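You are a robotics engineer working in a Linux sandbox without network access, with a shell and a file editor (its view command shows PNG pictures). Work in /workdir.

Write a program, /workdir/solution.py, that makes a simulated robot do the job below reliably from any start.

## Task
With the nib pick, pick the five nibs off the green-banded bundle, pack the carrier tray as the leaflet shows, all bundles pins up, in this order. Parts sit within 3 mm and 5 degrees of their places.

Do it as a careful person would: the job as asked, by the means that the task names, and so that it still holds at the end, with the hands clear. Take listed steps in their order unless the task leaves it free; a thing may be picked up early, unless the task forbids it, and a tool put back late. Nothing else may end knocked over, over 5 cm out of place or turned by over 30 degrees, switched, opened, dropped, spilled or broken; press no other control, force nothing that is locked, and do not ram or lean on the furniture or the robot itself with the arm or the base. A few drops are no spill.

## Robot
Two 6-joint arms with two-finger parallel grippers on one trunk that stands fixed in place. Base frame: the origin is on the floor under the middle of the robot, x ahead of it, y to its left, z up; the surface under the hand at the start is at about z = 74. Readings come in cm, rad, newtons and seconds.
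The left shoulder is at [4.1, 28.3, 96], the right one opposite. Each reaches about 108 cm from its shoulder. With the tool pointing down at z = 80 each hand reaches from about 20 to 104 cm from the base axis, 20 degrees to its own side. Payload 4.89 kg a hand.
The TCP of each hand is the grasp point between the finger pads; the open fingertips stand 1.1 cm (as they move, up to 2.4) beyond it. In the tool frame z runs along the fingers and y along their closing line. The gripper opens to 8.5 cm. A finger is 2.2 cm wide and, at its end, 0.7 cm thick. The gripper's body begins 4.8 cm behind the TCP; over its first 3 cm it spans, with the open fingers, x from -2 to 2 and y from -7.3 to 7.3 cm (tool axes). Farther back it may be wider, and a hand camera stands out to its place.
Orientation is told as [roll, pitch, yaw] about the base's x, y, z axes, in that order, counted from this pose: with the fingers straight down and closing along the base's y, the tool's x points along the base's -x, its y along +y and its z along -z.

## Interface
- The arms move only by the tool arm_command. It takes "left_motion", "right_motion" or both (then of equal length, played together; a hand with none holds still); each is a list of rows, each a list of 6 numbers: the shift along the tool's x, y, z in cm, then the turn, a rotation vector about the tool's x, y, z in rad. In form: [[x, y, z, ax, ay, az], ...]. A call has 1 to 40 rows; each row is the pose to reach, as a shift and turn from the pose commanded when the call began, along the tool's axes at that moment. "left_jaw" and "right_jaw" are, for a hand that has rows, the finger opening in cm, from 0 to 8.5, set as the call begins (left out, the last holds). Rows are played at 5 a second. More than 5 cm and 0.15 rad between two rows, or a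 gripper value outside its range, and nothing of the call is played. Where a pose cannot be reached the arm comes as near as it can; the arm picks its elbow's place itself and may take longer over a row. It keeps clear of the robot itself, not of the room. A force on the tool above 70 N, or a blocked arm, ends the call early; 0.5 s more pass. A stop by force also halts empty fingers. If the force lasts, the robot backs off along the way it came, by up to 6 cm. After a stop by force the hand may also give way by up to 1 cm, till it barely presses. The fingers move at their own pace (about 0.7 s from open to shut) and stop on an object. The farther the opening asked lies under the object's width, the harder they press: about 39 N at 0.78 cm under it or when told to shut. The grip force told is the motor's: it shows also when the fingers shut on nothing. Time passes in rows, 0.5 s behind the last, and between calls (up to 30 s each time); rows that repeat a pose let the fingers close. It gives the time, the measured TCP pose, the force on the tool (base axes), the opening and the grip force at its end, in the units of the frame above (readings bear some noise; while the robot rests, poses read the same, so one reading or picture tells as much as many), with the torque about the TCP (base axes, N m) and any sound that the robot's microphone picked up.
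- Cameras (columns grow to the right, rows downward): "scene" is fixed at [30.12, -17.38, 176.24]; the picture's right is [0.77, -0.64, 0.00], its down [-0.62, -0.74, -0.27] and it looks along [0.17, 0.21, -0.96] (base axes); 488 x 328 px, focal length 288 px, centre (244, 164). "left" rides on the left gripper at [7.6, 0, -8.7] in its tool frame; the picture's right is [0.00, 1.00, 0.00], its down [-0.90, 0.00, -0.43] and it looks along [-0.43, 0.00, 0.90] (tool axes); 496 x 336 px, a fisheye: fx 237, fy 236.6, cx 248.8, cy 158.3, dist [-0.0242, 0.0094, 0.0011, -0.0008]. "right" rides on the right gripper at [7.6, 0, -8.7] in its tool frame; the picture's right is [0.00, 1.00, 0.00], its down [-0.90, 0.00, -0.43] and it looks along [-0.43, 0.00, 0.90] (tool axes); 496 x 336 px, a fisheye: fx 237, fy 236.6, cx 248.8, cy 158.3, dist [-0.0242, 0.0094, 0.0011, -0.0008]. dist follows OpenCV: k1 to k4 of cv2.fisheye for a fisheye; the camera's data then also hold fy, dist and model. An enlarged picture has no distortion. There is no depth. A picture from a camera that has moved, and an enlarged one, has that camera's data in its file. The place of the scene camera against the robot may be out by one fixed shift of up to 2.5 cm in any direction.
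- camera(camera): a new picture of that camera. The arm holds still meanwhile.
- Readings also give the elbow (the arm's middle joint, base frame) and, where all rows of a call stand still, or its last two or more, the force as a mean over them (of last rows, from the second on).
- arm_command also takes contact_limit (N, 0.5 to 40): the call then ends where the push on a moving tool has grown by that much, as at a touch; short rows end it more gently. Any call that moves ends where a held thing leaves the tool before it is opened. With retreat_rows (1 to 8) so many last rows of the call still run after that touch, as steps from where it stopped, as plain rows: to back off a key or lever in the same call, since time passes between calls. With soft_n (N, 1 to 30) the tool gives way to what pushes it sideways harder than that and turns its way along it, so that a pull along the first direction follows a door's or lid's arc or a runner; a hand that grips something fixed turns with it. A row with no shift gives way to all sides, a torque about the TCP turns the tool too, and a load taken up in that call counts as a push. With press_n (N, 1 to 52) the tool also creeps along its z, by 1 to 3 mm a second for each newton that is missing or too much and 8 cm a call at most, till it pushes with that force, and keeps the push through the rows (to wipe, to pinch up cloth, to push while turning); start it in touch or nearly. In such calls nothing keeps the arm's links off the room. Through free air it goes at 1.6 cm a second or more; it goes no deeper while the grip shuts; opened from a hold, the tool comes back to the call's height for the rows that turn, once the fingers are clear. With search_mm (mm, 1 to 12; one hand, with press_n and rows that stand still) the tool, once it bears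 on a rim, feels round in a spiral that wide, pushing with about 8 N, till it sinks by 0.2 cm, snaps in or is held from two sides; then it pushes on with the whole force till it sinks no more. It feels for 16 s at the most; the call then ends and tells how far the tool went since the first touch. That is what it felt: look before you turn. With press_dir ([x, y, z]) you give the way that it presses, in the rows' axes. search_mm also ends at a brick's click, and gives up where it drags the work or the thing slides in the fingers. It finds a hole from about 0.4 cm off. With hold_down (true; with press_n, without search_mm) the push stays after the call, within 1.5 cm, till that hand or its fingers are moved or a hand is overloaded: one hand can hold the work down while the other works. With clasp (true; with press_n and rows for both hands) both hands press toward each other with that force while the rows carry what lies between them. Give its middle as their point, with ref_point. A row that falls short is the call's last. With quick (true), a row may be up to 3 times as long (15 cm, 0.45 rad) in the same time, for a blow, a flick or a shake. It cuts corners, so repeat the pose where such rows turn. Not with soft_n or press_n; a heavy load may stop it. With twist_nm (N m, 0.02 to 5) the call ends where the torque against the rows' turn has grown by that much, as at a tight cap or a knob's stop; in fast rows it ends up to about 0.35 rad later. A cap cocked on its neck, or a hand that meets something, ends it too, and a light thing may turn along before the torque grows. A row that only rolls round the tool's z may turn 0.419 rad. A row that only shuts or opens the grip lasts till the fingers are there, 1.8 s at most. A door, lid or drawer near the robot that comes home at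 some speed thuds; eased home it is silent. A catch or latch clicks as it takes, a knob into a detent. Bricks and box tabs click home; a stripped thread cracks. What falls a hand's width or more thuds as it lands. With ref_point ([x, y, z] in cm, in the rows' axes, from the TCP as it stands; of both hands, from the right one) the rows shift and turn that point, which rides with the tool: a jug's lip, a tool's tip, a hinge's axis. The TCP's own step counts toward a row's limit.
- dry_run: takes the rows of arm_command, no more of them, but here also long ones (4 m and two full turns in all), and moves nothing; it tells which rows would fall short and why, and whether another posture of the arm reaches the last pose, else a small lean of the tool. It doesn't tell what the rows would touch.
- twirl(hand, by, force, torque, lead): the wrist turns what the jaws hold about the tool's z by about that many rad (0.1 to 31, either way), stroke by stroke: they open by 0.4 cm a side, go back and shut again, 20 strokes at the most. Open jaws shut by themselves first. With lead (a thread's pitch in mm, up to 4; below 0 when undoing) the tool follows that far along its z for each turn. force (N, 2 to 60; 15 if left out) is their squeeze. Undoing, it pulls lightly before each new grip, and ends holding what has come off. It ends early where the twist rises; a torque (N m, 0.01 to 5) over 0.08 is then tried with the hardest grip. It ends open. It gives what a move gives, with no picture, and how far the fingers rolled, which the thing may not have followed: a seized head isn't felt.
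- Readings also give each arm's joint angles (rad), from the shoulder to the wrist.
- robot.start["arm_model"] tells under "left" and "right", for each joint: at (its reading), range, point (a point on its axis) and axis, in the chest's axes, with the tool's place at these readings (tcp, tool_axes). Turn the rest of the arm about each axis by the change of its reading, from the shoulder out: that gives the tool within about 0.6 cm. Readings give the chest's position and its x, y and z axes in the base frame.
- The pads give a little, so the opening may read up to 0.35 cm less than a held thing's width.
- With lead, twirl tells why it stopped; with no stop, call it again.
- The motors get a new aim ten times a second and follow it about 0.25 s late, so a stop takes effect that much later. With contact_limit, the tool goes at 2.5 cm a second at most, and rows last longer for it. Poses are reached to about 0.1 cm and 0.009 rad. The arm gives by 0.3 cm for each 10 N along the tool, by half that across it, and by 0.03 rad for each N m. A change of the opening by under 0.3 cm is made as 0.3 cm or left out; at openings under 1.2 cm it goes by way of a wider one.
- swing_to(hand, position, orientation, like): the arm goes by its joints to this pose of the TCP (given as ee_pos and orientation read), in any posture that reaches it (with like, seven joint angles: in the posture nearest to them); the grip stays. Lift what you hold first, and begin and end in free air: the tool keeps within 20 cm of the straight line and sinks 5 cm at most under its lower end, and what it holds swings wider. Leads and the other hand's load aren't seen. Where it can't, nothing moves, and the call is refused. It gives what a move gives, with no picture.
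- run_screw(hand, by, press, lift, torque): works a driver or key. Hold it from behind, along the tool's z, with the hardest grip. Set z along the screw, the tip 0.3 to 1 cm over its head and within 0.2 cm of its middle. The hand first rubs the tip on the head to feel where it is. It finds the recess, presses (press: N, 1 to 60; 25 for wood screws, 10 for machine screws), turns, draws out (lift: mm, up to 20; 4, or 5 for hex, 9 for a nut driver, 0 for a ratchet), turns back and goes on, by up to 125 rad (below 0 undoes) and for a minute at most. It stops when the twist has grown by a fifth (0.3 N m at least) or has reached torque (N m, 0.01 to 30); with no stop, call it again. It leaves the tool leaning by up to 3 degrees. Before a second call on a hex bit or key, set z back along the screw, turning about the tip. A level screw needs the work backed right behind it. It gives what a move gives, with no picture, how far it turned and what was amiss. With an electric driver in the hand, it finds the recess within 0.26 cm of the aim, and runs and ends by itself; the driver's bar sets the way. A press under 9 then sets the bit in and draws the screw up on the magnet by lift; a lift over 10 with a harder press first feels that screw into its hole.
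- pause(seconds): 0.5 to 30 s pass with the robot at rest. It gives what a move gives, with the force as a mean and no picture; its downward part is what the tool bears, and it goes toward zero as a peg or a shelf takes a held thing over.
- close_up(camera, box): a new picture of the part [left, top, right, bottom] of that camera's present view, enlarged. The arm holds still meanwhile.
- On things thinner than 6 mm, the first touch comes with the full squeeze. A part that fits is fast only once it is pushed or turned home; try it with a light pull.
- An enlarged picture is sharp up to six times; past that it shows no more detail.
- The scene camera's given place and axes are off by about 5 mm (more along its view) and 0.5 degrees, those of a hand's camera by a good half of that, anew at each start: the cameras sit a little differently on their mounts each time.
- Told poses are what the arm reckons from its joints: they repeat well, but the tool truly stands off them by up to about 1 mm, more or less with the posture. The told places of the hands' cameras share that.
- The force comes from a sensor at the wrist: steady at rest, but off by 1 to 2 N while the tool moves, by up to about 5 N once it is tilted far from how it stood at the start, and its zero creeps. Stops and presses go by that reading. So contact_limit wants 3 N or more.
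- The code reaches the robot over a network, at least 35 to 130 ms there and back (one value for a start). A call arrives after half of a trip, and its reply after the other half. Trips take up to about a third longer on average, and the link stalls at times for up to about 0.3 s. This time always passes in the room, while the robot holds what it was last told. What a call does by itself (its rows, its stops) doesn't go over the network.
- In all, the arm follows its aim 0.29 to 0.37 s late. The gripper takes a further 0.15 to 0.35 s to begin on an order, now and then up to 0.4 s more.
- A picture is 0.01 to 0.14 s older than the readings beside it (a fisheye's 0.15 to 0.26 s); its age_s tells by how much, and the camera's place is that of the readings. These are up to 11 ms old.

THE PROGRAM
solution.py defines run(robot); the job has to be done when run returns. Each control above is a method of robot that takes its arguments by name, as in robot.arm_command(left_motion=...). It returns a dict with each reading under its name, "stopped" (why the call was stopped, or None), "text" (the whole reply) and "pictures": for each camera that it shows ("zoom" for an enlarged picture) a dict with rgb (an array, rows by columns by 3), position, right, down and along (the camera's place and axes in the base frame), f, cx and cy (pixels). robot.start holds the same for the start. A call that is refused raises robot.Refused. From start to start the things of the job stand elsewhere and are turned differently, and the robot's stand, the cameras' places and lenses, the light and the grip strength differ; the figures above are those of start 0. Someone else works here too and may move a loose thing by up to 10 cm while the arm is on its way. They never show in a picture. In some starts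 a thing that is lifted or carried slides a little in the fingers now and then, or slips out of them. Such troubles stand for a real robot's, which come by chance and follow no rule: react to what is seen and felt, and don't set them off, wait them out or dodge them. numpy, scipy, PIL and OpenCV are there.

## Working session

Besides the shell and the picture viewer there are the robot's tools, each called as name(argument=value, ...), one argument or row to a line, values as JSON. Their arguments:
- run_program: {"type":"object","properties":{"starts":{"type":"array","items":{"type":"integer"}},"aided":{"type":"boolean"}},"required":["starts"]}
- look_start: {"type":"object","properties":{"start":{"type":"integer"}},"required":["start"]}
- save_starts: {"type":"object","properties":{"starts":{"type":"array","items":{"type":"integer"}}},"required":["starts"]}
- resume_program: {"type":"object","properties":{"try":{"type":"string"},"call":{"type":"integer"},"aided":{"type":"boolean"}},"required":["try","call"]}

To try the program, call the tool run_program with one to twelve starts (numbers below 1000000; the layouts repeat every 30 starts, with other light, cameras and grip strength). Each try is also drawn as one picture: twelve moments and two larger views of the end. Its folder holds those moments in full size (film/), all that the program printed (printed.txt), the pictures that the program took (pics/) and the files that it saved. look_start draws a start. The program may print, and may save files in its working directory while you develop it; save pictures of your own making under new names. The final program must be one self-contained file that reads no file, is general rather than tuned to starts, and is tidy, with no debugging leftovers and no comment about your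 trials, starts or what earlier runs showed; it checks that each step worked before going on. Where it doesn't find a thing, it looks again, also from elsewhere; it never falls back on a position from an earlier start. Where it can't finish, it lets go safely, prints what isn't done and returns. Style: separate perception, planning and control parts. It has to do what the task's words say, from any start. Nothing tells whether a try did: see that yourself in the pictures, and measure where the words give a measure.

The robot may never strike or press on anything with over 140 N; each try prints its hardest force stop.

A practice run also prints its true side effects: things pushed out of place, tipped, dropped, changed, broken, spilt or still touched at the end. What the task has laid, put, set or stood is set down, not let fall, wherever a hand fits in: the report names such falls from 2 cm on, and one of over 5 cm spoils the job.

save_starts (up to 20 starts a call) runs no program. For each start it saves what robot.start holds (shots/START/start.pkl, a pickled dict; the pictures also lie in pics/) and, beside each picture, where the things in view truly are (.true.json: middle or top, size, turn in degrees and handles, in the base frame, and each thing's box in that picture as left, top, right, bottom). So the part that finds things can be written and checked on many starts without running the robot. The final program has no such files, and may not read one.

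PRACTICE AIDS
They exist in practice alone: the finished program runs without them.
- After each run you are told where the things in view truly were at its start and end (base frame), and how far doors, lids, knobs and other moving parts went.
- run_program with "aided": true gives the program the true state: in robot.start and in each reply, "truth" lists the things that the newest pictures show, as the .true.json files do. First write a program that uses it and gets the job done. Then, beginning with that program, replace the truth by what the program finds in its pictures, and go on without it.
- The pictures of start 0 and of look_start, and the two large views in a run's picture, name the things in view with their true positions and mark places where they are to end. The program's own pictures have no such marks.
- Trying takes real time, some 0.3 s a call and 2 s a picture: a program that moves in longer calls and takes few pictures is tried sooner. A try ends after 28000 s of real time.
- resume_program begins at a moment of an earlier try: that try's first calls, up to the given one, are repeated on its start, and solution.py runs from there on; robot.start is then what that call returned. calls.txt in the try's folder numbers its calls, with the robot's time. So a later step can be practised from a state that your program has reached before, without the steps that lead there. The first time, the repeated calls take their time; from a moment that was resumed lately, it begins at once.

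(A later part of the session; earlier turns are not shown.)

```bash
cd /workdir && cat src/m_ctl.py src/n_scout.py src/i_refit.py
```

```text
# ----------------------------------------------------------- control: a hand

class Hand:
    """One arm with its gripper and camera; takes poses in the base frame."""

    ROW_CM, ROW_RAD, ROWS = 4.5, 0.14, 40

    def __init__(self, robot, name, bench):
        self.robot, self.name, self.bench, self.partner = robot, name, bench, None
        start = robot.start
        self.arm = ArmModel(start["arm_model"][name], np.array(start["chest position"], float))
        self.correction = np.zeros(6)
        self.load, self.held, self.width = None, None, 0.0  # the thing in the fingers, its pose in the tool frame, its width
        self.note(start)
        self.aim, self.jaw = self.pose, None
        self.lens = start["pictures"].get(name) or robot.camera(camera=name)["pictures"][name]
        self.mounts = [self.pose.inverse() @ camera_pose(self.lens)]

    def note(self, reply):
        get = lambda key: np.array(reply[f"{self.name}_{key}"], float)
        self.pose = Pose(get("ee_pos"), Rotation.from_euler("xyz", get("orientation")).as_matrix() @ TOOL_DOWN)
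        self.joints = get("joint angles")[ArmModel.USED]
        self.force, self.gap = get("force"), float(get("finger_gap"))
        if self.load:
            self.load.pose = self.pose @ self.held

    def play(self, poses, jaw=None, touching=False, **options):
        """Goes through the poses, one per row; tells why it was stopped, or None."""
        poses = list(poses)
        while poses:
            rows = [self.aim.twist_to(pose) for pose in poses[:self.ROWS]]
            rows = list(itertools.takewhile(lambda row: np.linalg.norm(row[3:]) < 2.0, rows))
            orders = {f"{self.name}_motion": [row.tolist() for row in rows]}
            if jaw is not None and jaw != self.jaw:
                self.jaw = orders[f"{self.name}_jaw"] = float(jaw)
            reply = self.robot.arm_command(**orders, **options)
            self.note(reply)
            self.partner.note(reply)
            self.aim, poses = poses[len(rows) - 1], poses[len(rows):]
            miss = self.aim.twist_to(self.pose)
            off, askew = (0, 0) if touching else np.linalg.norm(miss.reshape(2, 3), axis=1)
            stopped = reply["stopped"] or ("fell short" if off > 0.8 or askew > 0.05 else None)
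            log_reply(self, reply, stopped, miss)
            if stopped:
                self.aim = self.pose
            elif not poses:
                # Rows count from the robot's own aim, which shows only in where the arm settles.
                self.aim = Pose((self.pose if off > 0.09 else self.aim).p, (self.pose if askew > 0.007 else self.aim).R)
            self.feel_load()
            self.partner.feel_load()
            if stopped:
                return stopped
        return None

    def feel_load(self):
        if self.load and self.gap < min(0.6 * self.width, self.width - 0.22):
            thing, self.load = self.load, None
            raise thing.missing(f"the {thing.kind} slipped out of the {self.name} hand")

    def line(self, goal, step=ROW_CM, start=None):
        start = start or self.aim
        twist = start.twist_to(goal)
        count = max(1, int(np.ceil(max(np.linalg.norm(twist[:3]) / step, np.linalg.norm(twist[3:]) / self.ROW_RAD))))
        return [start.blend(goal, (i + 1) / count) for i in range(count)]

    def follow(self, way, step=ROW_CM, rest=2, **options):
        poses = [self.aim]
        for goal in way:
            if np.abs(poses[-1].twist_to(goal)).max() > 1e-6:
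                poses += self.line(goal, step, poses[-1])
        return self.play(poses[1:] + poses[-1:] * max(rest, len(poses) < 2), **options)

    def move(self, goal, **options):
        return self.follow([goal], **options)

    def shift(self, by, **options):
        return self.move(self.arm.within(self.aim.shifted(by)), **options)

    def set_jaw(self, opening):
        return self.play([self.aim] * 5, jaw=opening, touching=True)

    def fly(self, goal, jaw=None):
        """Goes briskly above the things, and slowly, feeling for a touch, where it sinks among them."""
        way = way_over(self.arm, self.bench, self.aim, self.joints, goal, self.cloud())
        sinks = way[-1].p[2] > goal.p[2] + 0.5
        stopped = self.follow(way + [goal] * (not sinks), step=3.0 if self.load else self.ROW_CM, rest=1 if sinks else 2, jaw=jaw)
        if sinks and not stopped:
            stopped = self.move(goal, step=0.5, contact_limit=12)
        if stopped:
            raise Trouble(f"the {self.name} hand was stopped on its way: {stopped}")

    def park(self):
        spot = Pose([42, 43 * SIDE[self.name], 108], tool_axes(0))
        if apart(self.pose.p, spot.p) > 1:
            self.fly(spot)

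    def travel(self, goal, jaw=None):
        """Goes over everything to a pose, with the other hand out of the way unless that holds something."""
        if not self.partner.load:
            self.partner.park()
        self.fly(goal, None if self.load else jaw)

    def creep(self, goal, limit):
        """Moves slowly toward a pose unless a push of `limit` N stops it; tells how far from the pose it is."""
        self.move(goal, step=0.5, contact_limit=limit, touching=True)
        return np.linalg.norm(self.pose.p - goal.p)

    def lower(self, goal, limit, mouth=0.0):
        """Lowers the tool till it bears on something, slowest near `goal` and the height `mouth`; tells how far above `goal` it is."""
        heights = [self.aim.p[2] - goal.p[2]]
        while heights[-1] > -0.8:
            heights.append(heights[-1] - (0.12 if -0.8 < heights[-1] - mouth < 0.8 or heights[-1] < 0.8 else 0.5))
        level, shares = self.aim.shifted(-UP * heights[0]), np.interp(heights, [mouth + 0.5, max(heights[0], mouth + 0.6)], [0, 1])
        way = [goal.blend(level, share).shifted(UP * height) for height, share in zip(heights, shares)]
        self.play(way[1:], contact_limit=limit, touching=True)
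        return self.pose.p[2] - goal.p[2]

    def insert(self, goal, fit):
        """Lowers the load into a narrow seat; where it lands on the mouth, tries a little to each side."""
        height = self.lower(goal, fit.push, fit.mouth)
        for eighths in (0, 4, 2, 6, 1, 5, 3, 7):
            log("inserted", round(height, 2))
            if not fit.sunk < height < fit.mouth + 0.8:
                break
            aside = goal.shifted(heading(goal.yaw + eighths * np.pi / 4) * fit.play * (1.3 if eighths % 2 else 1))
            self.follow([self.aim.shifted(UP * 0.7), aside.shifted(UP * (height + 0.7))], step=0.4, touching=True)
            height = self.lower(aside, fit.push, height)
        return height

    def grip(self, thing):
        self.width = grip_width(thing, self.pose)
        self.set_jaw(0.0)
        log("gap", self.gap)
        if abs(self.gap - self.width) > min(0.45, 0.75 * self.width):
            self.let_go()
            raise thing.missing(f"the fingers did not close on the {thing.kind}")
        self.load, self.held, thing.seat = thing, centred(thing.kind, self.pose.inverse() @ thing.pose), None

    def let_go(self, play=WIDE):
        """Opens the fingers and draws them back."""
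        self.load = None
        self.set_jaw(self.width + play)
        self.move(backed(self.aim, 2.5), step=1.0, rest=0, touching=True)
        self.move(self.arm.within(backed(self.aim, STAND_OFF - 2.5)), step=2.0, touching=True)

    def cloud(self):
        """Points all over the gripper and its load, in the tool frame."""
        own = gripper_cloud(round(self.gap, 1))
        return np.vstack([own, self.held(self.load.cloud())]) if self.load else own

    def mount(self):
        """The told place of the camera on the tool."""
        return Pose(np.mean([m.p for m in self.mounts], axis=0),
                    Rotation.from_matrix([m.R for m in self.mounts]).mean().as_matrix())

    def zoom(self, point, width):
        """An enlarged picture, about `width` cm wide, round a point."""
        lens = self.lens
        sight = (self.pose @ self.mount()).nudged(self.correction).local(point)
        aside = np.hypot(*sight[:2]) + 1e-9
        centre = np.array([lens["cx"], lens["cy"]]) + lens["f"] * sight[:2] / aside * np.arctan2(aside, sight[2])
        size = np.array(lens["rgb"].shape[1::-1])
        half = np.clip(lens["f"] * np.arctan(width / 2 / np.linalg.norm(sight)), 25, size.min() / 2)
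        centre = np.clip(centre, half, size - half)
        reply = self.robot.close_up(camera=self.name, box=np.r_[centre - half, centre + half].tolist())
        view = View(reply["pictures"]["zoom"], self.correction)
        self.mounts.append(self.pose.inverse() @ view.told)
        view.tool = view.told @ self.mount().inverse()
        slack = 0.1 if self.correction.any() else 0.6
        view.blocked = view.silhouette(map(view.tool, gripper_solids(self.gap)), view.focal * slack / 11)
        log_view(self, view)
        return view

    def panorama(self):
        return self.zoom(self.pose(CAMERA_AT + CAMERA_AXIS * 50), 200)


# ----------------------------------------------------------- control: looking

class Scout:
    """Looks for things with the hands' cameras and keeps the bench up to date."""

    CENTRE, HALF = np.array([75.0, 0.0]), np.array([45.0, 65.0])
    COUNTS = {"tray": 1, "bundle": 8, "green bundle": 1, "pick": 1, "divider": 4, "hood": 1}
    SPOT_SIZES = {"bundle": (3.0, 2.1), "green bundle": (3.0, 2.1), "pick": (5.5, 1.4), "divider": (8.5, 7.0)}
    CALIBRATION = [{}, {"roll": 1.5}, {"roll": -1.5}, {"lean": 0.5}, {"lean": -0.5}]

    def __init__(self, hands, bench):
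        self.hands, self.bench = hands, bench
        self.panoramas, self.spots, self.overviews = [], [], 0

    def survey(self):
        self.overview()
        for hand in self.hands.values():
            self.find("tray")
            if not hand.correction.any():
                self.calibrate(hand)
        for kind in ("hood", "pick", "bundle", "green bundle", "divider"):
            self.find(kind)
        self.bench.add_fixtures()

    def overview(self):
        """Wide pictures from high up: they show the bins, the backdrop, and pale spots worth a closer look."""
        bench, shift = self.bench, (0, 5, -5)[self.overviews % 3]
        self.panoramas, self.overviews = [], self.overviews + 1
        for hand in self.hands.values():
            for x in (56, 78):
                hand.travel(Pose([x + shift, 22 * SIDE[hand.name] + shift, 114], tool_axes(0)), jaw=8.5)
                self.panoramas.append(hand.panorama())
        bins, self.rough_tray = bins_and_tray(self.panoramas, self.CENTRE, self.HALF)
        if not bench.all("bin"):
            if len(bins) < 2:
                raise Trouble("the two bins are not in sight")
            for pose in bins:
                bench.add("bin", pose)
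            bench.front = min(pose.p[0] for pose in bins) - BIN_HALF[0] - 1
        top, pale = pale_shares(self.panoramas, self.CENTRE, self.HALF, bench.front)
        bench.backdrop = backdrop_foot(top, (pale > 0) & (top.points[..., 0] > bench.front + 32))
        self.spots = pale_spots(top, (pale >= 0.5) & ~bench.in_container(top.points) & (bench.before_backdrop(top.points) > 0.5))

    def calibrate(self, hand):
        """Finds how the hand's camera sits, from views of the tray."""
        tray = self.bench.one("tray")
        yaw, views = bearing(tray.pose.p - hand.arm.points[0]), []
        stations = [(np.zeros(3), options) for options in self.CALIBRATION]
        for shift, options in stations + [(heading(yaw + np.pi / 2) * side * 9, {}) for side in (-1, 1)]:
            tool = vantage(hand.arm, self.bench, tray.pose.p + shift, 29, yaw, 0.0, **options)
            if tool:
                hand.travel(tool, jaw=8.5)
                views.append(hand.zoom(tray.pose.p, 28))
        correction, pose, errors = calibrate(views, tray.pose, hand.correction)
        log("calibrated", hand.name, correction, pose.p, errors)
        if np.sum(errors < 0.06) < max(4, len(views) - 1):
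            raise tray.missing("the views of the tray do not agree")
        hand.correction = correction
        self.bench.update(tray, pose)

    def hand_for(self, point):
        """The hand that reaches a point best; one that is already out is preferred, and one with a load is not sent away."""
        merit = lambda hand: hand.arm.slack(point) + 6 * (hand.pose.p[0] > 43) + 1000 * bool(hand.load)
        return max(self.hands.values(), key=merit)

    def look(self, point, width=30, lean=0.0, hand=None):
        """A picture of a place from above, or None where no hand gets there."""
        hand = hand or self.hand_for(point)
        tool = vantage(hand.arm, self.bench, point, 0.93 * width, lean=lean)
        if tool is None:
            return None
        hand.travel(tool, jaw=8.5)
        view = hand.zoom(point, width)
        if hand.load and hand.load.kind != "hood":
            view.blocked |= view.silhouette(hand.load.solids(), 4)
        return view

    def likely_places(self, kind):
        bench = self.bench
        if kind == "tray":
            return [self.rough_tray.p] if self.rough_tray else []
        if kind == "hood":
            seen = [pose.p for view in self.panoramas for pose in knobs(view, self.CENTRE, self.HALF)
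                    if bench.before_backdrop(pose.p) > 3 and not bench.in_container(pose.p)]
            return sorted(seen, key=lambda point: -sum(apart(point, other) < 4 for other in seen) + abs(point[1]) / 100)[:4]
        unlike = lambda spot: np.abs(np.sort(spot[1])[::-1] - self.SPOT_SIZES[kind]).sum() + abs(spot[0].p[1]) / 30
        containers = [thing.pose.p for thing in bench.all("bin")] if kind == "bundle" else []
        return containers + [pose.p for pose, _ in sorted(self.spots, key=unlike)[:3]]

    def places(self, kind, last_seen):
        """Where to look, and with what sideways lean: likely places first, then the whole bench."""
        if last_seen:
            shifts = [np.zeros(3)] + [heading(k * np.pi / 2) * 8 for k in range(4)]
            yield from ((point + shift, 0.0) for shift in shifts for point in last_seen)
            if any(hand.load for hand in self.hands.values()):
                return
            yield from ((point, lean) for lean in (0.3, -0.3) for point in last_seen)
            self.overview()
        likely = self.likely_places(kind)
        if kind == "divider" and likely:
            yield from ((likely[0] + [dx, 0, 0], 0.0) for dx in (0, 8, -8))
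        yield from ((point, lean) for lean in (0.0, 0.3, -0.3) for point in likely)
        for y, x in itertools.product((0, 18, -18, 36, -36), (10, 26, 42)):
            yield np.array([self.bench.front + x, self.bench.middle_line() + y, TABLE]), 0.0

    def find(self, kind):
        """Looks till every thing of a kind is accounted for."""
        bench, count = self.bench, self.COUNTS[kind]
        complete = lambda: sum(not thing.lost for thing in bench.all(kind)) >= count
        if complete():
            return
        for point, lean in self.places(kind, [thing.middle for thing in bench.all(kind) if thing.lost]):
            point = np.array([max(point[0], bench.front + 5), point[1], TABLE + 2])
            view = self.look(point, 24 if kind in ("pick", "green bundle") else 30, lean)
            if view is None:
                continue
            for thing in bench.all("bin"):
                if apart(thing.pose.p, point) < 1:
                    thing.pose = refit("bin", view, thing.pose, bench.floor) or thing.pose
            for pose in detect(kind, view, point, 12, bench.floor):
                bench.register(kind, pose, count)
            log("looked for", kind, point, lean, np.array([thing.middle for thing in bench.all(kind) if not thing.lost]).round(1).tolist())
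            if complete():
                return
        raise Trouble(f"a {kind} cannot be found")

    def find_lost(self):
        for kind in self.COUNTS:
            if any(thing.lost for thing in self.bench.all(kind)):
                self.find(kind)

    def screens(self, view, thing):
        """The pixels in which loads and packed things may hide a thing."""
        loads = [hand.load for hand in self.hands.values() if hand.load]
        others = [other for other in self.bench.things if other is not thing and other.kind != "hood"
                  and (other in loads or other.seat and other.kind in BUNDLES)]
        return view.silhouette([solid for other in others for solid in other.solids()], 3)

    def confirm(self, view, thing):
        """Updates a resting thing from a close view."""
        pose = view and refit(thing.kind, view, thing.pose, self.bench.floor, self.screens(view, thing), bool(thing.seat))
        if pose is None:
            raise thing.missing(f"the {thing.kind} is not where it was")
        log_change(thing, pose)
        self.bench.update(thing, pose)

    def check(self, hand, thing):
        """Takes a picture of a resting thing from where the hand is, and updates it."""
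        self.confirm(hand.zoom(thing.middle + UP * 3 * (thing.kind == "tray"), 11 if thing.kind in BUNDLES else 26), thing)

    def check_load(self, hand):
        """Takes a picture of the thing in the fingers, and updates how it sits there."""
        thing = hand.load
        view = hand.zoom(thing.middle, 9 if thing.kind in BUNDLES else 14 if thing.kind == "pick" else 24)
        held = refit_held(thing.kind, view, hand.held)
        if held is None:
            raise Trouble(f"the {thing.kind} does not show where it should be in the {hand.name} hand")
        log_change(thing, view.tool @ held)
        hand.held, thing.pose = held, view.tool @ held


# ------------------------------------------ perception: finding and following

def detect(kind, view, centre, half, floor):
    """Poses of the things of a kind that a view shows within about `half` cm of a point."""
    if kind in BUNDLES:
        return bundles(view, centre, half, floor, kind == "green bundle")
    if kind == "divider":
        return standing_dividers(view, centre, half) + flat_dividers(view, centre, half)
    if kind == "hood":
        return hoods(view, centre, half, floor)
    return (picks if kind == "pick" else trays)(view, centre, half)


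def fit_divider(view, pose, freedoms):
    crest = crest_of(pose)
    fitted, share = fit_crest(view, crest, freedoms)
    return fitted @ crest.inverse() @ pose, share


def fit_standing(view, pose, floor):
    """Fits a divider on its edge; where it is about as high as it would stand, it is taken to stand."""
    pose, share = fit_divider(view, pose, free(x=0.3, y=0.3, z=0.3, yaw=0.03))
    crest, height = crest_of(pose).p, floor(pose.p) + DIVIDER_HEIGHT
    if abs(crest[2] - height) > 0.6:
        return pose, share
    return fit_divider(view, pose.shifted(view.at_height(view.project(crest), height) - crest), free(x=0.3, y=0.3, yaw=0.03))


def refit(kind, view, pose, floor, hidden=False, seated=False):
    """The pose of a resting thing as a close view shows it; None if it is not about where it was."""
    former = pose
    if kind in BUNDLES and upright(pose):
        return next((found for found in standing_bundles(view, pose.p, 1.5, floor) if apart(found.p, pose.p) < 1.5), None)
    if kind in BUNDLES:
        pose, share = fit_body(view, pose)
        share *= band_count(view, pose, kind == "green bundle") > 2
    elif kind == "divider" and lying(pose):
        pose, share = fit_face(view, pose, 0.45)
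        share *= share > 0.6
    elif kind == "divider":
        pose, share = fit_divider(view, pose, free(y=0.3, yaw=0.03)) if seated else fit_standing(view, pose, floor)
    elif kind == "pick":
        pose, share = fit_pick(view, pose, free(x=0.4, y=0.4, yaw=0.05))
    elif kind == "hood":
        pose, share = fit_hood(view, pose, free(x=0.3, y=0.3, yaw=0.03))
    elif kind == "bin":
        pose, share = fit_blue(view, pose, BIN_PARTS, free(x=1, y=1, yaw=0.1), 1.5)
    else:
        pose, share = fit_blue(view, pose, TRAY_PARTS, free(x=0.5, y=0.5, z=0.05, yaw=0.05), 0.8, hidden)
        pose = Pose([*pose.p[:2], TABLE], pose.R)
    log("refit", kind, round(share, 2))
    return pose if share > 0.4 and abs(pose.p[2] - former.p[2]) < 0.7 else None


def own_axes(tool, pose, twists):
    """Twists about the TCP, told in the axes of a thing in the fingers."""
    held = tool.inverse() @ pose
    return np.hstack([(twists[:, :3] + np.cross(twists[:, 3:], held.p)) @ held.R, twists[:, 3:] @ held.R])


def refit_held(kind, view, held):
    """The pose in the tool frame of a thing in the fingers; None if the view does not show it there."""
    tool, pose, least = view.tool, view.tool @ held, 0.4
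    sliding = free(x=0.2, y=0.05, z=0.3, pitch=0.04)
    if kind == "divider":
        pose, share = fit_hanging_divider(view, pose)
    elif kind in BUNDLES:
        (pose, share), least = fit_hanging(view, pose, own_axes(tool, pose, sliding)), 0.77
    elif kind == "hood":
        pose, share = fit_hood(view, pose, free(x=0.2, y=0.2, z=0.2, yaw=0.03))
    else:
        # One picture tells little about the pick's distance, so its swing under a push is preferred to a free slide.
        (pose, share), slid = (fit_pick(view, pose, np.vstack([ways, free(yaw=0.004)]))
                               for ways in (free(x=0.1, y=0.05, pitch=0.04), own_axes(tool, pose, sliding)))
        if slid[1] > share + 0.05:
            pose, share = slid
    log("refit_held", kind, round(share, 2))
    return tool.inverse() @ pose if share > least else None
```

```bash
cd /workdir && cat src/b_parts.py src/c_view.py src/d_fit.py src/h_pick.py
```

```text
# ------------------------------------------------------------------- shapes

def box(half_x, half_y, low, high, x=0.0, y=0.0):
    return np.array([[x + sx * half_x, y + sy * half_y, z]
                     for z in (low, high) for sx in (-1, 1) for sy in (-1, 1)])


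def ring(radius, z, count=24):
    angles = np.arange(count) * 2 * np.pi / count
    return np.column_stack([radius * np.cos(angles), radius * np.sin(angles), np.full(count, z)])


def cylinder(radius, low, high):
    return np.vstack([ring(radius, low), ring(radius, high)])


def rounded(half_x, half_y, radius, z):
    return np.vstack([ring(radius, z, 16) + [sx * (half_x - radius), sy * (half_y - radius), 0]
                      for sx in (-1, 1) for sy in (-1, 1)])


def fingertip(gap):
    """How far the fingertips stand beyond the TCP at an opening."""
    return -3.29 + np.sqrt(32.5 - (gap / 2 - 0.6) ** 2)


def gripper_solids(gap):
    """Fingers, links and palm as convex solids in the tool frame."""
    half, tip, knuckle = gap / 2, fingertip(gap), 6.3 + gap / 7.5
    finger = [(half, tip), (half + 0.7, tip), (half + 1.25, tip - 0.7), (half + 1.25, tip - 4.1), (half, tip - 4.1)]
    links = [(half - 0.05, tip - 3.9), (half + 3.1, tip - 4.3), (knuckle, -6.5), (knuckle, -9.3), (0.2, -8.0)]
    palm = [(0, -4.8), (2.0, -4.9), (4.1, -8.0), (0, -9.5)]
    return [np.array([[x, side * y, z] for y, z in profile for x in (-depth, depth)])
            for profile, depth in ((finger, 1.1), (links, 1.9), (palm, 2.0)) for side in (-1, 1)]


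TRAY_PARTS = [box(7.95, 7.95, 0, 2.85), box(8.4, 8.4, 2.85, 3.23), box(7.86, 7.86, 3.23, 4.35)]
TRAY_FLOOR, TRAY_RIM, TRAY_LEDGE, CELL = 0.4, 4.35, 3.23, 5.0
BIN_HALF, BIN_RIM, BIN_FLOOR = np.array([9.55, 13.08]), 2.2, 0.3
BIN_PARTS = [np.vstack([rounded(*BIN_HALF, 3.0, 1.69), rounded(*BIN_HALF - 0.2, 2.8, BIN_RIM)])]

BAND, CORE, RIM, PINS = 2.95, 5.68, 6.0, 6.77
BUNDLES = ("bundle", "green bundle")
FIFTH = 2 * np.pi / 5
WEDGE = np.array([[0.24, 0], [1.65, -1.02], [1.81, -0.5], [1.86, 0], [1.81, 0.5], [1.65, 1.02]])
WEDGES = [np.column_stack([WEDGE, np.full(len(WEDGE), CORE)]) @ about_z(k * FIFTH).T for k in range(5)]

DIVIDER_HALF, DIVIDER_HEIGHT, DIVIDER_THICK, SLOT = 7.6, 3.8, 0.3, 2.5
DIVIDER_CORNERS = [(7.4, 0.0), (7.6, -0.4), (7.6, -3.4), (7.4, -3.8)]  # of one end, from the middle of the upper edge
RACK_FLOOR, RACK_PITCH = 0.4, 3.4

PICK_RADIUS, PICK_REST, NEEDLE = 0.55, 1.7, 6.45
PICK_TAPE = cylinder(0.574, -4.74, 4.15)[:, [2, 0, 1]]
HOOD_HALF, HOOD_ROOF, KNOB_TOP = 8.35, 4.4, 6.5
KNOB = cylinder(1.27, 4.47, 6.3)
PICK_CONE = np.vstack([ring(0.475, 4.15), ring(0.406, 4.94), ring(0.208, 5.62)])[:, [2, 0, 1]]
RIM_OFFSET = 0.095
NIBS = np.array([heading(k * FIFTH) * 1.13 - UP * 0.14 for k in range(5)])


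# ------------------------------------------------------ perception: pictures

class View:
    """An enlarged picture with the place of the camera that took it."""

    def __init__(self, picture, correction=np.zeros(6)):
        self.rgb = np.asarray(picture["rgb"]).astype(np.float32)
        self.told = camera_pose(picture)
        self.eye = self.told.nudged(correction)
        self.focal = float(picture["f"])
        self.centre = np.array([picture["cx"], picture["cy"]]) - 0.5
        self.size = np.array(self.rgb.shape[1::-1])
        self.blocked = np.zeros(self.rgb.shape[:2], bool)

    def seen_in(self, frame):
        """The same picture, with its camera given in another frame."""
        view = copy.copy(self)
        view.eye = frame.inverse() @ self.eye
        return view

    def project(self, points, eye=None):
        q = (eye or self.eye).local(points)
        return self.centre + self.focal * q[..., :2] / np.maximum(q[..., 2:], 0.1)

    def rays(self, pixels):
        q = (np.asarray(pixels, float) - self.centre) / self.focal
        rays = np.concatenate([q, np.ones_like(q[..., :1])], axis=-1) @ self.eye.R.T
        return rays / np.linalg.norm(rays, axis=-1, keepdims=True)

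    def on_plane(self, pixels, point, normal=UP):
        rays = self.rays(pixels)
        return self.eye.p + rays * ((np.asarray(point) - self.eye.p) @ normal / (rays @ normal))[..., None]

    def at_height(self, pixels, z):
        return self.on_plane(pixels, UP * z)

    def scale(self, point):
        """Pixels per cm at a point."""
        return self.focal / self.eye.local(point)[..., 2]

    def sample(self, pixels, image=None):
        image = self.rgb if image is None else image
        pixels = np.asarray(pixels, np.float32)
        flat = pixels.reshape(-1, 2)
        padded = np.vstack([flat, np.zeros((-len(flat) % 512 + 512, 2), np.float32)]).reshape(-1, 512, 2)
        values = cv2.remap(image, padded, None, cv2.INTER_LINEAR, borderMode=cv2.BORDER_REPLICATE)
        return values.reshape((-1,) + image.shape[2:])[:len(flat)].reshape(pixels.shape[:-1] + image.shape[2:])

    def silhouette(self, solids, margin=0.0):
        """The pixels that the convex solids cover, grown by `margin` pixels."""
        mask = np.zeros(self.rgb.shape[:2], np.uint8)
        for solid in solids:
            corners = np.clip(self.project(solid), -20000, 20000).round().astype(np.int32)
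            cv2.fillConvexPoly(mask, cv2.convexHull(corners), 1)
        if margin < 1 or not mask.any():
            return mask > 0
        return cv2.distanceTransform(1 - mask, cv2.DIST_L2, 3) <= margin

    def shows(self, pixels, hidden=False, border=3):
        """Which pixels lie in the picture and are hidden neither by the gripper nor by `hidden`."""
        inside = np.all((pixels >= border) & (pixels <= self.size - 1 - border), axis=-1)
        column, row = np.moveaxis(np.clip(pixels, 0, self.size - 1).round().astype(int), -1, 0)
        return inside & ~(self.blocked | hidden)[row, column]


def camera_pose(picture):
    axes = np.column_stack([picture["right"], picture["down"], picture["along"]])
    return Pose(picture["position"], Rotation.from_matrix(axes).as_matrix())


def triangulate(views, pixels):
    """The point nearest to the sight lines through the given pixels."""
    A, b = np.zeros((3, 3)), np.zeros(3)
    for view, pixel in zip(views, pixels):
        ray = view.rays(pixel)
        across = np.eye(3) - np.outer(ray, ray)
        A, b = A + across, b + across @ view.eye.p
    return np.linalg.solve(A, b)


def blueness(rgb):
    return (rgb[..., 2] - np.maximum(rgb[..., 0], 0.6 * rgb[..., 1])) / (rgb[..., 2] + rgb[..., 0] + 20)


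def blue_excess(rgb):
    return rgb[..., 2] - rgb[..., 0]


def paleness(rgb):
    return rgb[..., :2].mean(axis=-1)


def greyness(rgb):
    return rgb.min(axis=-1)


def vividness(rgb):
    return rgb[..., :2].max(axis=-1) - rgb[..., 2]


def warmth(rgb):
    return 250 * (rgb[..., 0] - rgb[..., 2]) / (rgb[..., 0] + rgb[..., 2] + 40)


# ------------------------------------------------ perception: outline fitting

def hull_of(pixels):
    return cv2.convexHull(pixels.astype(np.float32), returnPoints=False)[:, 0]


def hull_normals(corners):
    along = np.roll(corners, -1, axis=0) - corners
    normals = np.column_stack([along[:, 1], -along[:, 0]]) / np.maximum(np.linalg.norm(along, axis=1), 1e-9)[:, None]
    return normals * np.sign(np.sum(normals * (corners - corners.mean(axis=0))))


def covered(view, pixels, solids, margin):
    """Which pixels lie within `margin` pixels of the picture of any of the convex solids."""
    hit = np.zeros(len(pixels), bool)
    for solid in solids:
        corners = view.project(solid)
        corners = corners[hull_of(corners)]
        normals = hull_normals(corners)
        hit |= (pixels @ normals.T - np.sum(corners * normals, axis=1)).max(axis=1) < margin
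    return hit


def outline(view, pose, parts, spacing=5.0):
    """Points (in the thing's frame) on the outline of its convex parts, with outward normals in the picture."""
    points, normals = [], []
    for index, part in enumerate(parts):
        pixels = view.project(pose(part))
        order = hull_of(pixels)
        lengths = np.linalg.norm(np.roll(pixels[order], -1, axis=0) - pixels[order], axis=1)
        ends = np.cumsum(lengths)
        places = np.arange(spacing / 2, min(ends[-1], 6000), spacing)
        side = np.searchsorted(ends, places)
        share = (1 - (ends[side] - places) / lengths[side])[:, None]
        found = part[order[side]] * (1 - share) + part[np.roll(order, -1)[side]] * share
        others = [pose(p) for i, p in enumerate(parts) if i != index]
        free = ~covered(view, view.project(pose(found)), others, 1.0)
        points.append(found[free])
        normals.append(hull_normals(pixels[order])[side][free])
    return np.vstack(points), np.vstack(normals)


def picture_normals(view, pose, points, outward):
    """Unit vectors in the picture along which the points move when they go `outward`."""
    normals = view.project(pose(points + 0.02 * np.asarray(outward))) - view.project(pose(points))
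    return normals / (np.linalg.norm(normals, axis=1, keepdims=True) + 1e-9)


def profiles(view, image, pixels, normals, reach):
    """Values of `image` along each normal, in half-pixel steps, smoothed along the edge."""
    steps = np.arange(-reach - 3, reach + 3.1, 0.5)
    tangents = normals[:, ::-1] * [1, -1]
    lines = pixels[:, None] + steps[None, :, None] * normals[:, None]
    return steps, np.mean([view.sample(lines + k * tangents[:, None], image) for k in (-2, -1, 0, 1, 2)], axis=0)


def pick_peaks(steps, response, reach, least, share):
    """Per row, the place of the last peak that is at least `least` and `share` of the highest."""
    before, here, after = response[:, :-2], response[:, 1:-1], response[:, 2:]
    peaks = (here > before) & (here >= after) & (here > least) & (np.abs(steps[1:-1]) <= reach)
    peaks &= here >= share * np.where(peaks, here, 0).max(axis=1, keepdims=True)
    index = peaks.shape[1] - 1 - np.argmax(peaks[:, ::-1], axis=1)
    a, b, c = (v[np.arange(len(index)), index] for v in (before, here, after))
    return steps[index + 1] + 0.25 * (a - c) / np.minimum(a - 2 * b + c, -1e-6), peaks.any(axis=1)


class Edges:
    """Where a picture shows the edges that belong to given points of a model."""

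    def __init__(self, view, pose, points, normals, image, reach, least, hidden=False, share=0.35, ridge=0.0, either=False):
        pixels = view.project(pose(points))
        usable = view.shows(pixels, hidden) & view.shows(pixels + normals * (2 + reach / 2), hidden)
        self.view, self.tried = view, int(usable.sum())
        self.points, self.normals, self.pixels = points[usable], normals[usable], pixels[usable]
        if self.tried:
            steps, values = profiles(view, image, self.pixels, self.normals, reach + 2 * ridge)
            if ridge:
                response = ndimage.gaussian_filter1d(values, 2 * ridge, axis=1, order=2, mode="nearest") * -(2 * ridge) ** 2
            else:
                response = ndimage.gaussian_filter1d(values, 2.0, axis=1, order=1, mode="nearest") * -5
            offsets, found = pick_peaks(steps, np.abs(response) if either else response, reach, least, share)
            self.pixels = (self.pixels + offsets[:, None] * self.normals)[found]
            self.points, self.normals = self.points[found], self.normals[found]

    def misses(self, pose, eye=None):
        return np.sum((self.view.project(pose(self.points), eye) - self.pixels) * self.normals, axis=1)


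def fit_pose(pose, measure, freedoms, reaches, slack=1.0):
    """Moves a pose till its model lies on the edges that `measure(pose, reach)` finds.

    `freedoms` are rows of shift and turn in the thing's own axes, each scaled to what is plausible.
    Gives the pose and the share of the model's points that found their edge.
    """
    freedoms = np.asarray(freedoms, float)
    for reach in reaches:
        edges = measure(pose, reach)
        if sum(len(e.points) for e in edges) < 12:
            return pose, 0.0
        misses = lambda x: np.concatenate([e.misses(pose.nudged(x @ freedoms)) for e in edges] + [0.3 * x])
        result = least_squares(misses, np.zeros(len(freedoms)), loss="cauchy", f_scale=slack * max(0.5, reach / 5))
        pose = pose.nudged(result.x @ freedoms)
    good = np.sum(np.abs(result.fun[:-len(freedoms)]) < 1.2 * slack)
    return pose, float(good / max(sum(e.tried for e in edges), 30))


def free(x=0.0, y=0.0, z=0.0, roll=0.0, pitch=0.0, yaw=0.0):
    scales = np.diag([x, y, z, roll, pitch, yaw])
    return scales[scales.any(axis=1)]


# ------------------------------------------------- perception: pick and hood

def pick_edges(view, pose, reach):
    tape = outline(view, pose, [PICK_TAPE], 2.0)
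    points, normals = outline(view, pose, [PICK_CONE], 2.0)
    bare = points[:, 0] > 4.6
    return [Edges(view, pose, *tape, warmth(view.rgb), reach, 5, share=1.0),
            Edges(view, pose, points[bare], normals[bare], greyness(view.rgb), reach, 4, share=1.0)]


def fit_pick(view, pose, freedoms, doubt=0.6):
    scale = view.scale(pose.p)
    return fit_pose(pose, lambda p, reach: pick_edges(view, p, reach), freedoms,
                    [max(2.0, r * scale) for r in (doubt, 0.3, 0.2, 0.1)], max(1.0, scale / 20))


def picks(view, centre, half):
    """The nib pick, as a frame in its middle with x toward the needle: a warm shaft between a black and a white end."""
    top = TopMap([view], TABLE + 1.4, centre, half + 8.0, 0.1)
    warm, level = warmth(top.rgb), np.log(greyness(top.rgb) + 10)
    yaws, scores = np.radians(np.arange(0, 360, 3.0)), []
    for yaw in yaws:
        strip = Strip(top, yaw)
        tint, grey = strip.take(np.clip(warm, -15, 45)), strip.take(level)
        shaft = [strip.mean(tint, x - 1.3, x + 1.3, 0.5) for x in (-3.1, -0.3, 2.5)]
        proud = np.min([part - np.maximum(strip.aside(part, -1.1), strip.aside(part, 1.1)) for part in shaft], axis=0)
        ends = strip.mean(grey, 4.4, 5.1, 0.3) - strip.mean(grey, -6.15, -5.6, 0.3)
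        scores.append(strip.give(np.minimum(proud / 20, ends) + 0.2 * ends))
    found = []
    for pose, _ in top.best_places(scores, yaws, 0.6, 6.0, 2):
        close = view.eye.p[2] < pose.p[2] + 30
        height = fit_pick(view, pose, free(x=0.4, y=0.4, z=1.0, yaw=0.05))[0].p[2] - TABLE if close else PICK_REST
        pose.p = view.at_height(view.project(pose.p), TABLE + (PICK_REST if height > 1.1 else PICK_RADIUS))
        pose, share = fit_pick(view, pose, free(x=0.4, y=0.4, yaw=0.05))
        if share > 0.55:
            found.append(pose)
    return found


def hood_edges(view, pose, reach):
    """The edges of the clear hood's roof, but for those that have the foot of a wall close beside them."""
    sides = [about_z(k * np.pi / 2) for k in range(4)]
    sides = [side for side in sides if not -0.3 < pose.local(view.eye.p) @ side[:, 0] - HOOD_HALF < 6]
    edge = np.array([[HOOD_HALF, y, HOOD_ROOF] for y in np.arange(-7.6, 7.7, 0.25)])
    points, outward = np.vstack([edge @ side.T for side in sides]), np.repeat([side[:, 0] for side in sides], len(edge), axis=0)
    return Edges(view, pose, points, picture_normals(view, pose, points, outward), view.rgb.mean(axis=-1), reach, 2.5, share=1.0)


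def knobs(view, centre, half, base=TABLE):
    """Places of small round blue patches with no blue near them."""
    top = TopMap([view], base + KNOB_TOP - 0.6, centre, half + 4.5, 0.2)
    blue, radius = blueness(top.rgb) > 0.25, np.hypot(*top.stencil(4.5, 0.0))
    score = top.mean_under(blue, radius < 1.0) - 2 * top.mean_under(blue, (radius > 2.4) & (radius < 4.4))
    return [pose.shifted(UP * (base - top.z)) for pose, _ in top.best_places([score], [0.0], 0.7, 5.0, 3)]


def hoods(view, centre, half, floor):
    """The dust hood, as a frame under its middle: a blue knob in the middle of a faint square."""
    found = []
    for base in (TABLE, TABLE + TRAY_LEDGE):
        for pose in knobs(view, centre, half, base):
            pose, share = fit_knob(view, pose)
            if share > 0.35 and (floor(pose.p) > TABLE) == (base > TABLE):
                pose, share = fit_hood(view, pose @ Pose(R=about_z(hood_yaw(view, pose))), free(x=0.3, y=0.3, yaw=0.03))
                found += [pose] * (share > 0.5)
    return found


def hood_yaw(view, pose):
    grey, yaws, scores = view.rgb.mean(axis=-1), np.radians(np.arange(0, 90, 1.0)), []
    inner, outer = (np.array([[HOOD_HALF + step, y, HOOD_ROOF] for y in np.arange(-7.5, 7.6, 0.5)]) for step in (-0.3, 0.3))
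    for yaw in np.r_[yaws, yaws + np.pi / 2, yaws + np.pi, yaws - np.pi / 2]:
        a, b = (view.project((pose @ Pose(R=about_z(yaw)))(line)) for line in (inner, outer))
        scores.append(np.mean(np.clip(view.sample(a, grey) - view.sample(b, grey), -5, 8) * view.shows(a) * view.shows(b)))
    return yaws[np.reshape(scores, (4, -1)).sum(axis=0).argmax()]


def knob_edges(view, pose, reach):
    return Edges(view, pose, *outline(view, pose, [KNOB], 1.0), blue_excess(view.rgb), reach, 14, share=1.0)


def fit_knob(view, pose):
    return fit_pose(pose, lambda p, reach: [knob_edges(view, p, reach)], free(x=0.4, y=0.4),
                    [max(2.0, r * view.scale(pose.p)) for r in (0.8, 0.4, 0.2)])


def fit_hood(view, pose, freedoms):
    scale = view.scale(pose.p)
    return fit_pose(fit_knob(view, pose)[0], lambda p, reach: [hood_edges(view, p, reach), knob_edges(view, p, reach)], freedoms,
                    [max(2.0, r * scale) for r in (0.45, 0.3, 0.15)], max(1.0, scale / 14))


def trays(view, centre, half):
    top = TopMap([view], TABLE + TRAY_LEDGE, centre, half + 14.0, 0.3)
    found = []
    for pose, score in blue_frames(top, (8.1, 8.1), np.pi / 2, 4):
        pose, share = fit_blue(view, pose.shifted(-UP * TRAY_LEDGE), TRAY_PARTS, free(x=1, y=1, yaw=0.1), 1.2)
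        if score > 0.55 and share > 0.55:
            found.append(pose)
    return found
```

```bash
cd /workdir && cat tmp/slips.py; for r in 019 020 021; do python3 tmp/slips.py $r; done 2>&1 | cut -c1-220 | head -70
```

```text
from lib import *
import lib,re
NM={"bundle": "picked tube bundle", "green bundle": "green-banded bundle", "divider": "slotted divider", "pick": "nib pick", "hood": "dust hood", "tray": "carrier tray"}
for d in sorted(glob.glob('runs/'+sys.argv[1]+'_start*')):
    try: L=open(d+'/log.txt').read()
    except Exception: continue
    for m in re.finditer(r'\[(\d+) c(\d+) v(\d+)\] Could not yet [^:]*: the (.*?) slipped out of the (\w+) hand',L):
        t,c,n,kind,h=m.groups(); c=int(c)
        try:
            job=job_at(d[5:],c); th=[x for x in job.bench.things if x.lost and x.kind==kind][0]
            v=load(f'{d}/v{int(n)+1:03d}')
            T=min([x for x in v.truth if x['name']==NM[kind]],key=lambda x:apart(x['centre'],th.middle))
            at=re.search(r'at (.*)',L[m.end():]).group(1); at=[a.split(':')[0] for a in at.split(' > ')]
            print(d[5:],c,kind,'from',th.middle.round(1),'->',T['centre'],'tilt',T['tilt'],'moved',round(apart(T['centre'],th.middle),1),'front',round(job.bench.front),'/'.join(at[-7:-3]),'done' if 'job is done' in L else 'FAILED')
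        except Exception as e: print(d,c,kind,repr(e))
019_start2 190 divider from [85.  16.3 84.6] -> [85.5, 18.5, 75.9] tilt 1 moved 2.3 front 62 seat/hover/travel/fly done
019_start26 291 divider from [79.8  8.3 84.7] -> [79.6, 13.4, 75.9] tilt 179 moved 5.2 front 61 seat/hover/travel/fly FAILED
019_start26 299 divider from [79.5 13.5 78.5] -> [79.6, 13.4, 75.9] tilt 180 moved 0.1 front 61 pack_dividers/fetch/take/move FAILED
019_start26 406 bundle from [77.5 18.1 86. ] -> [75.7, 25.8, 76.3] tilt 90 moved 7.9 front 61 seat/hover/travel/fly FAILED
020_start10 298 green bundle from [68.7 15.1 85.8] -> [63.2, 13.2, 75.9] tilt 90 moved 5.8 front 58 persist/pick_nibs/travel/fly done
020_start17 233 divider from [93.8 18.9 78.8] -> [93.7, 18.9, 76.3] tilt 180 moved 0.1 front 63 pack_dividers/fetch/take/move FAILED
020_start28 491 bundle from [ 68.4 -19.9  85.9] -> [59.3, -27.3, 76.2] tilt 90 moved 11.8 front 52 seat/hover/travel/fly done
021_start41 67 green bundle from [53.1  4.6 84.7] -> [55.2, 5.0, 76.0] tilt 90 moved 2.1 front 47 persist/pick_nibs/travel/fly done
021_start41 339 bundle from [61.9 14.1 85.9] -> [57.0, 18.7, 77.7] tilt 0 moved 6.7 front 47 seat/hover/travel/fly done
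021_start41 377 bundle from [63.  10.7 86.1] -> [60.1, 5.2, 76.0] tilt 90 moved 6.3 front 47 seat/hover/travel/fly done
021_start46 196 divider from [82.  30.3 78.8] -> [81.9, 30.1, 76.3] tilt 0 moved 0.2 front 55 pack_dividers/fetch/take/move done
021_start46 222 divider from [84.6 27.1 84.6] -> [85.3, 29.2, 76.3] tilt 0 moved 2.2 front 55 seat/hover/travel/fly done
021_start51 393 bundle from [71.7 -2.  79.9] -> [72.2, -2.0, 77.8] tilt 0 moved 0.5 front 42 centre/fetch/take/move FAILED
021_start51 420 bundle from [ 50.  -34.8  85.4] -> [48.5, -32.3, 76.3] tilt 90 moved 2.9 front 42 put_down/set_down/travel/fly FAILED
runs/021_start52 365 green bundle ValueError('min() iterable argument is empty')
021_start52 451 bundle from [67.9 14.5 85.5] -> [75.8, 7.1, 77.8] tilt 0 moved 10.8 front 54 put_down/set_down/travel/fly done
021_start52 616 hood from [ 86.1 -16.1  83.3] -> [88.0, -19.7, 77.2] tilt 0 moved 4.1 front 54 seat/hover/travel/fly done
021_start53 65 green bundle from [49.1  5.  86.2] -> [47.4, 1.8, 76.0] tilt 90 moved 3.6 front 41 persist/pick_nibs/travel/fly done
021_start57 329 bundle from [67.3 25.7 80.5] -> [65.9, 25.9, 77.7] tilt 0 moved 1.5 front 57 seat/hover/travel/fly done
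021_start79 235 divider from [84.8  7.3 84.4] -> [86.8, 11.8, 74.1] tilt 90 moved 4.9 front 63 seat/hover/travel/fly done
```

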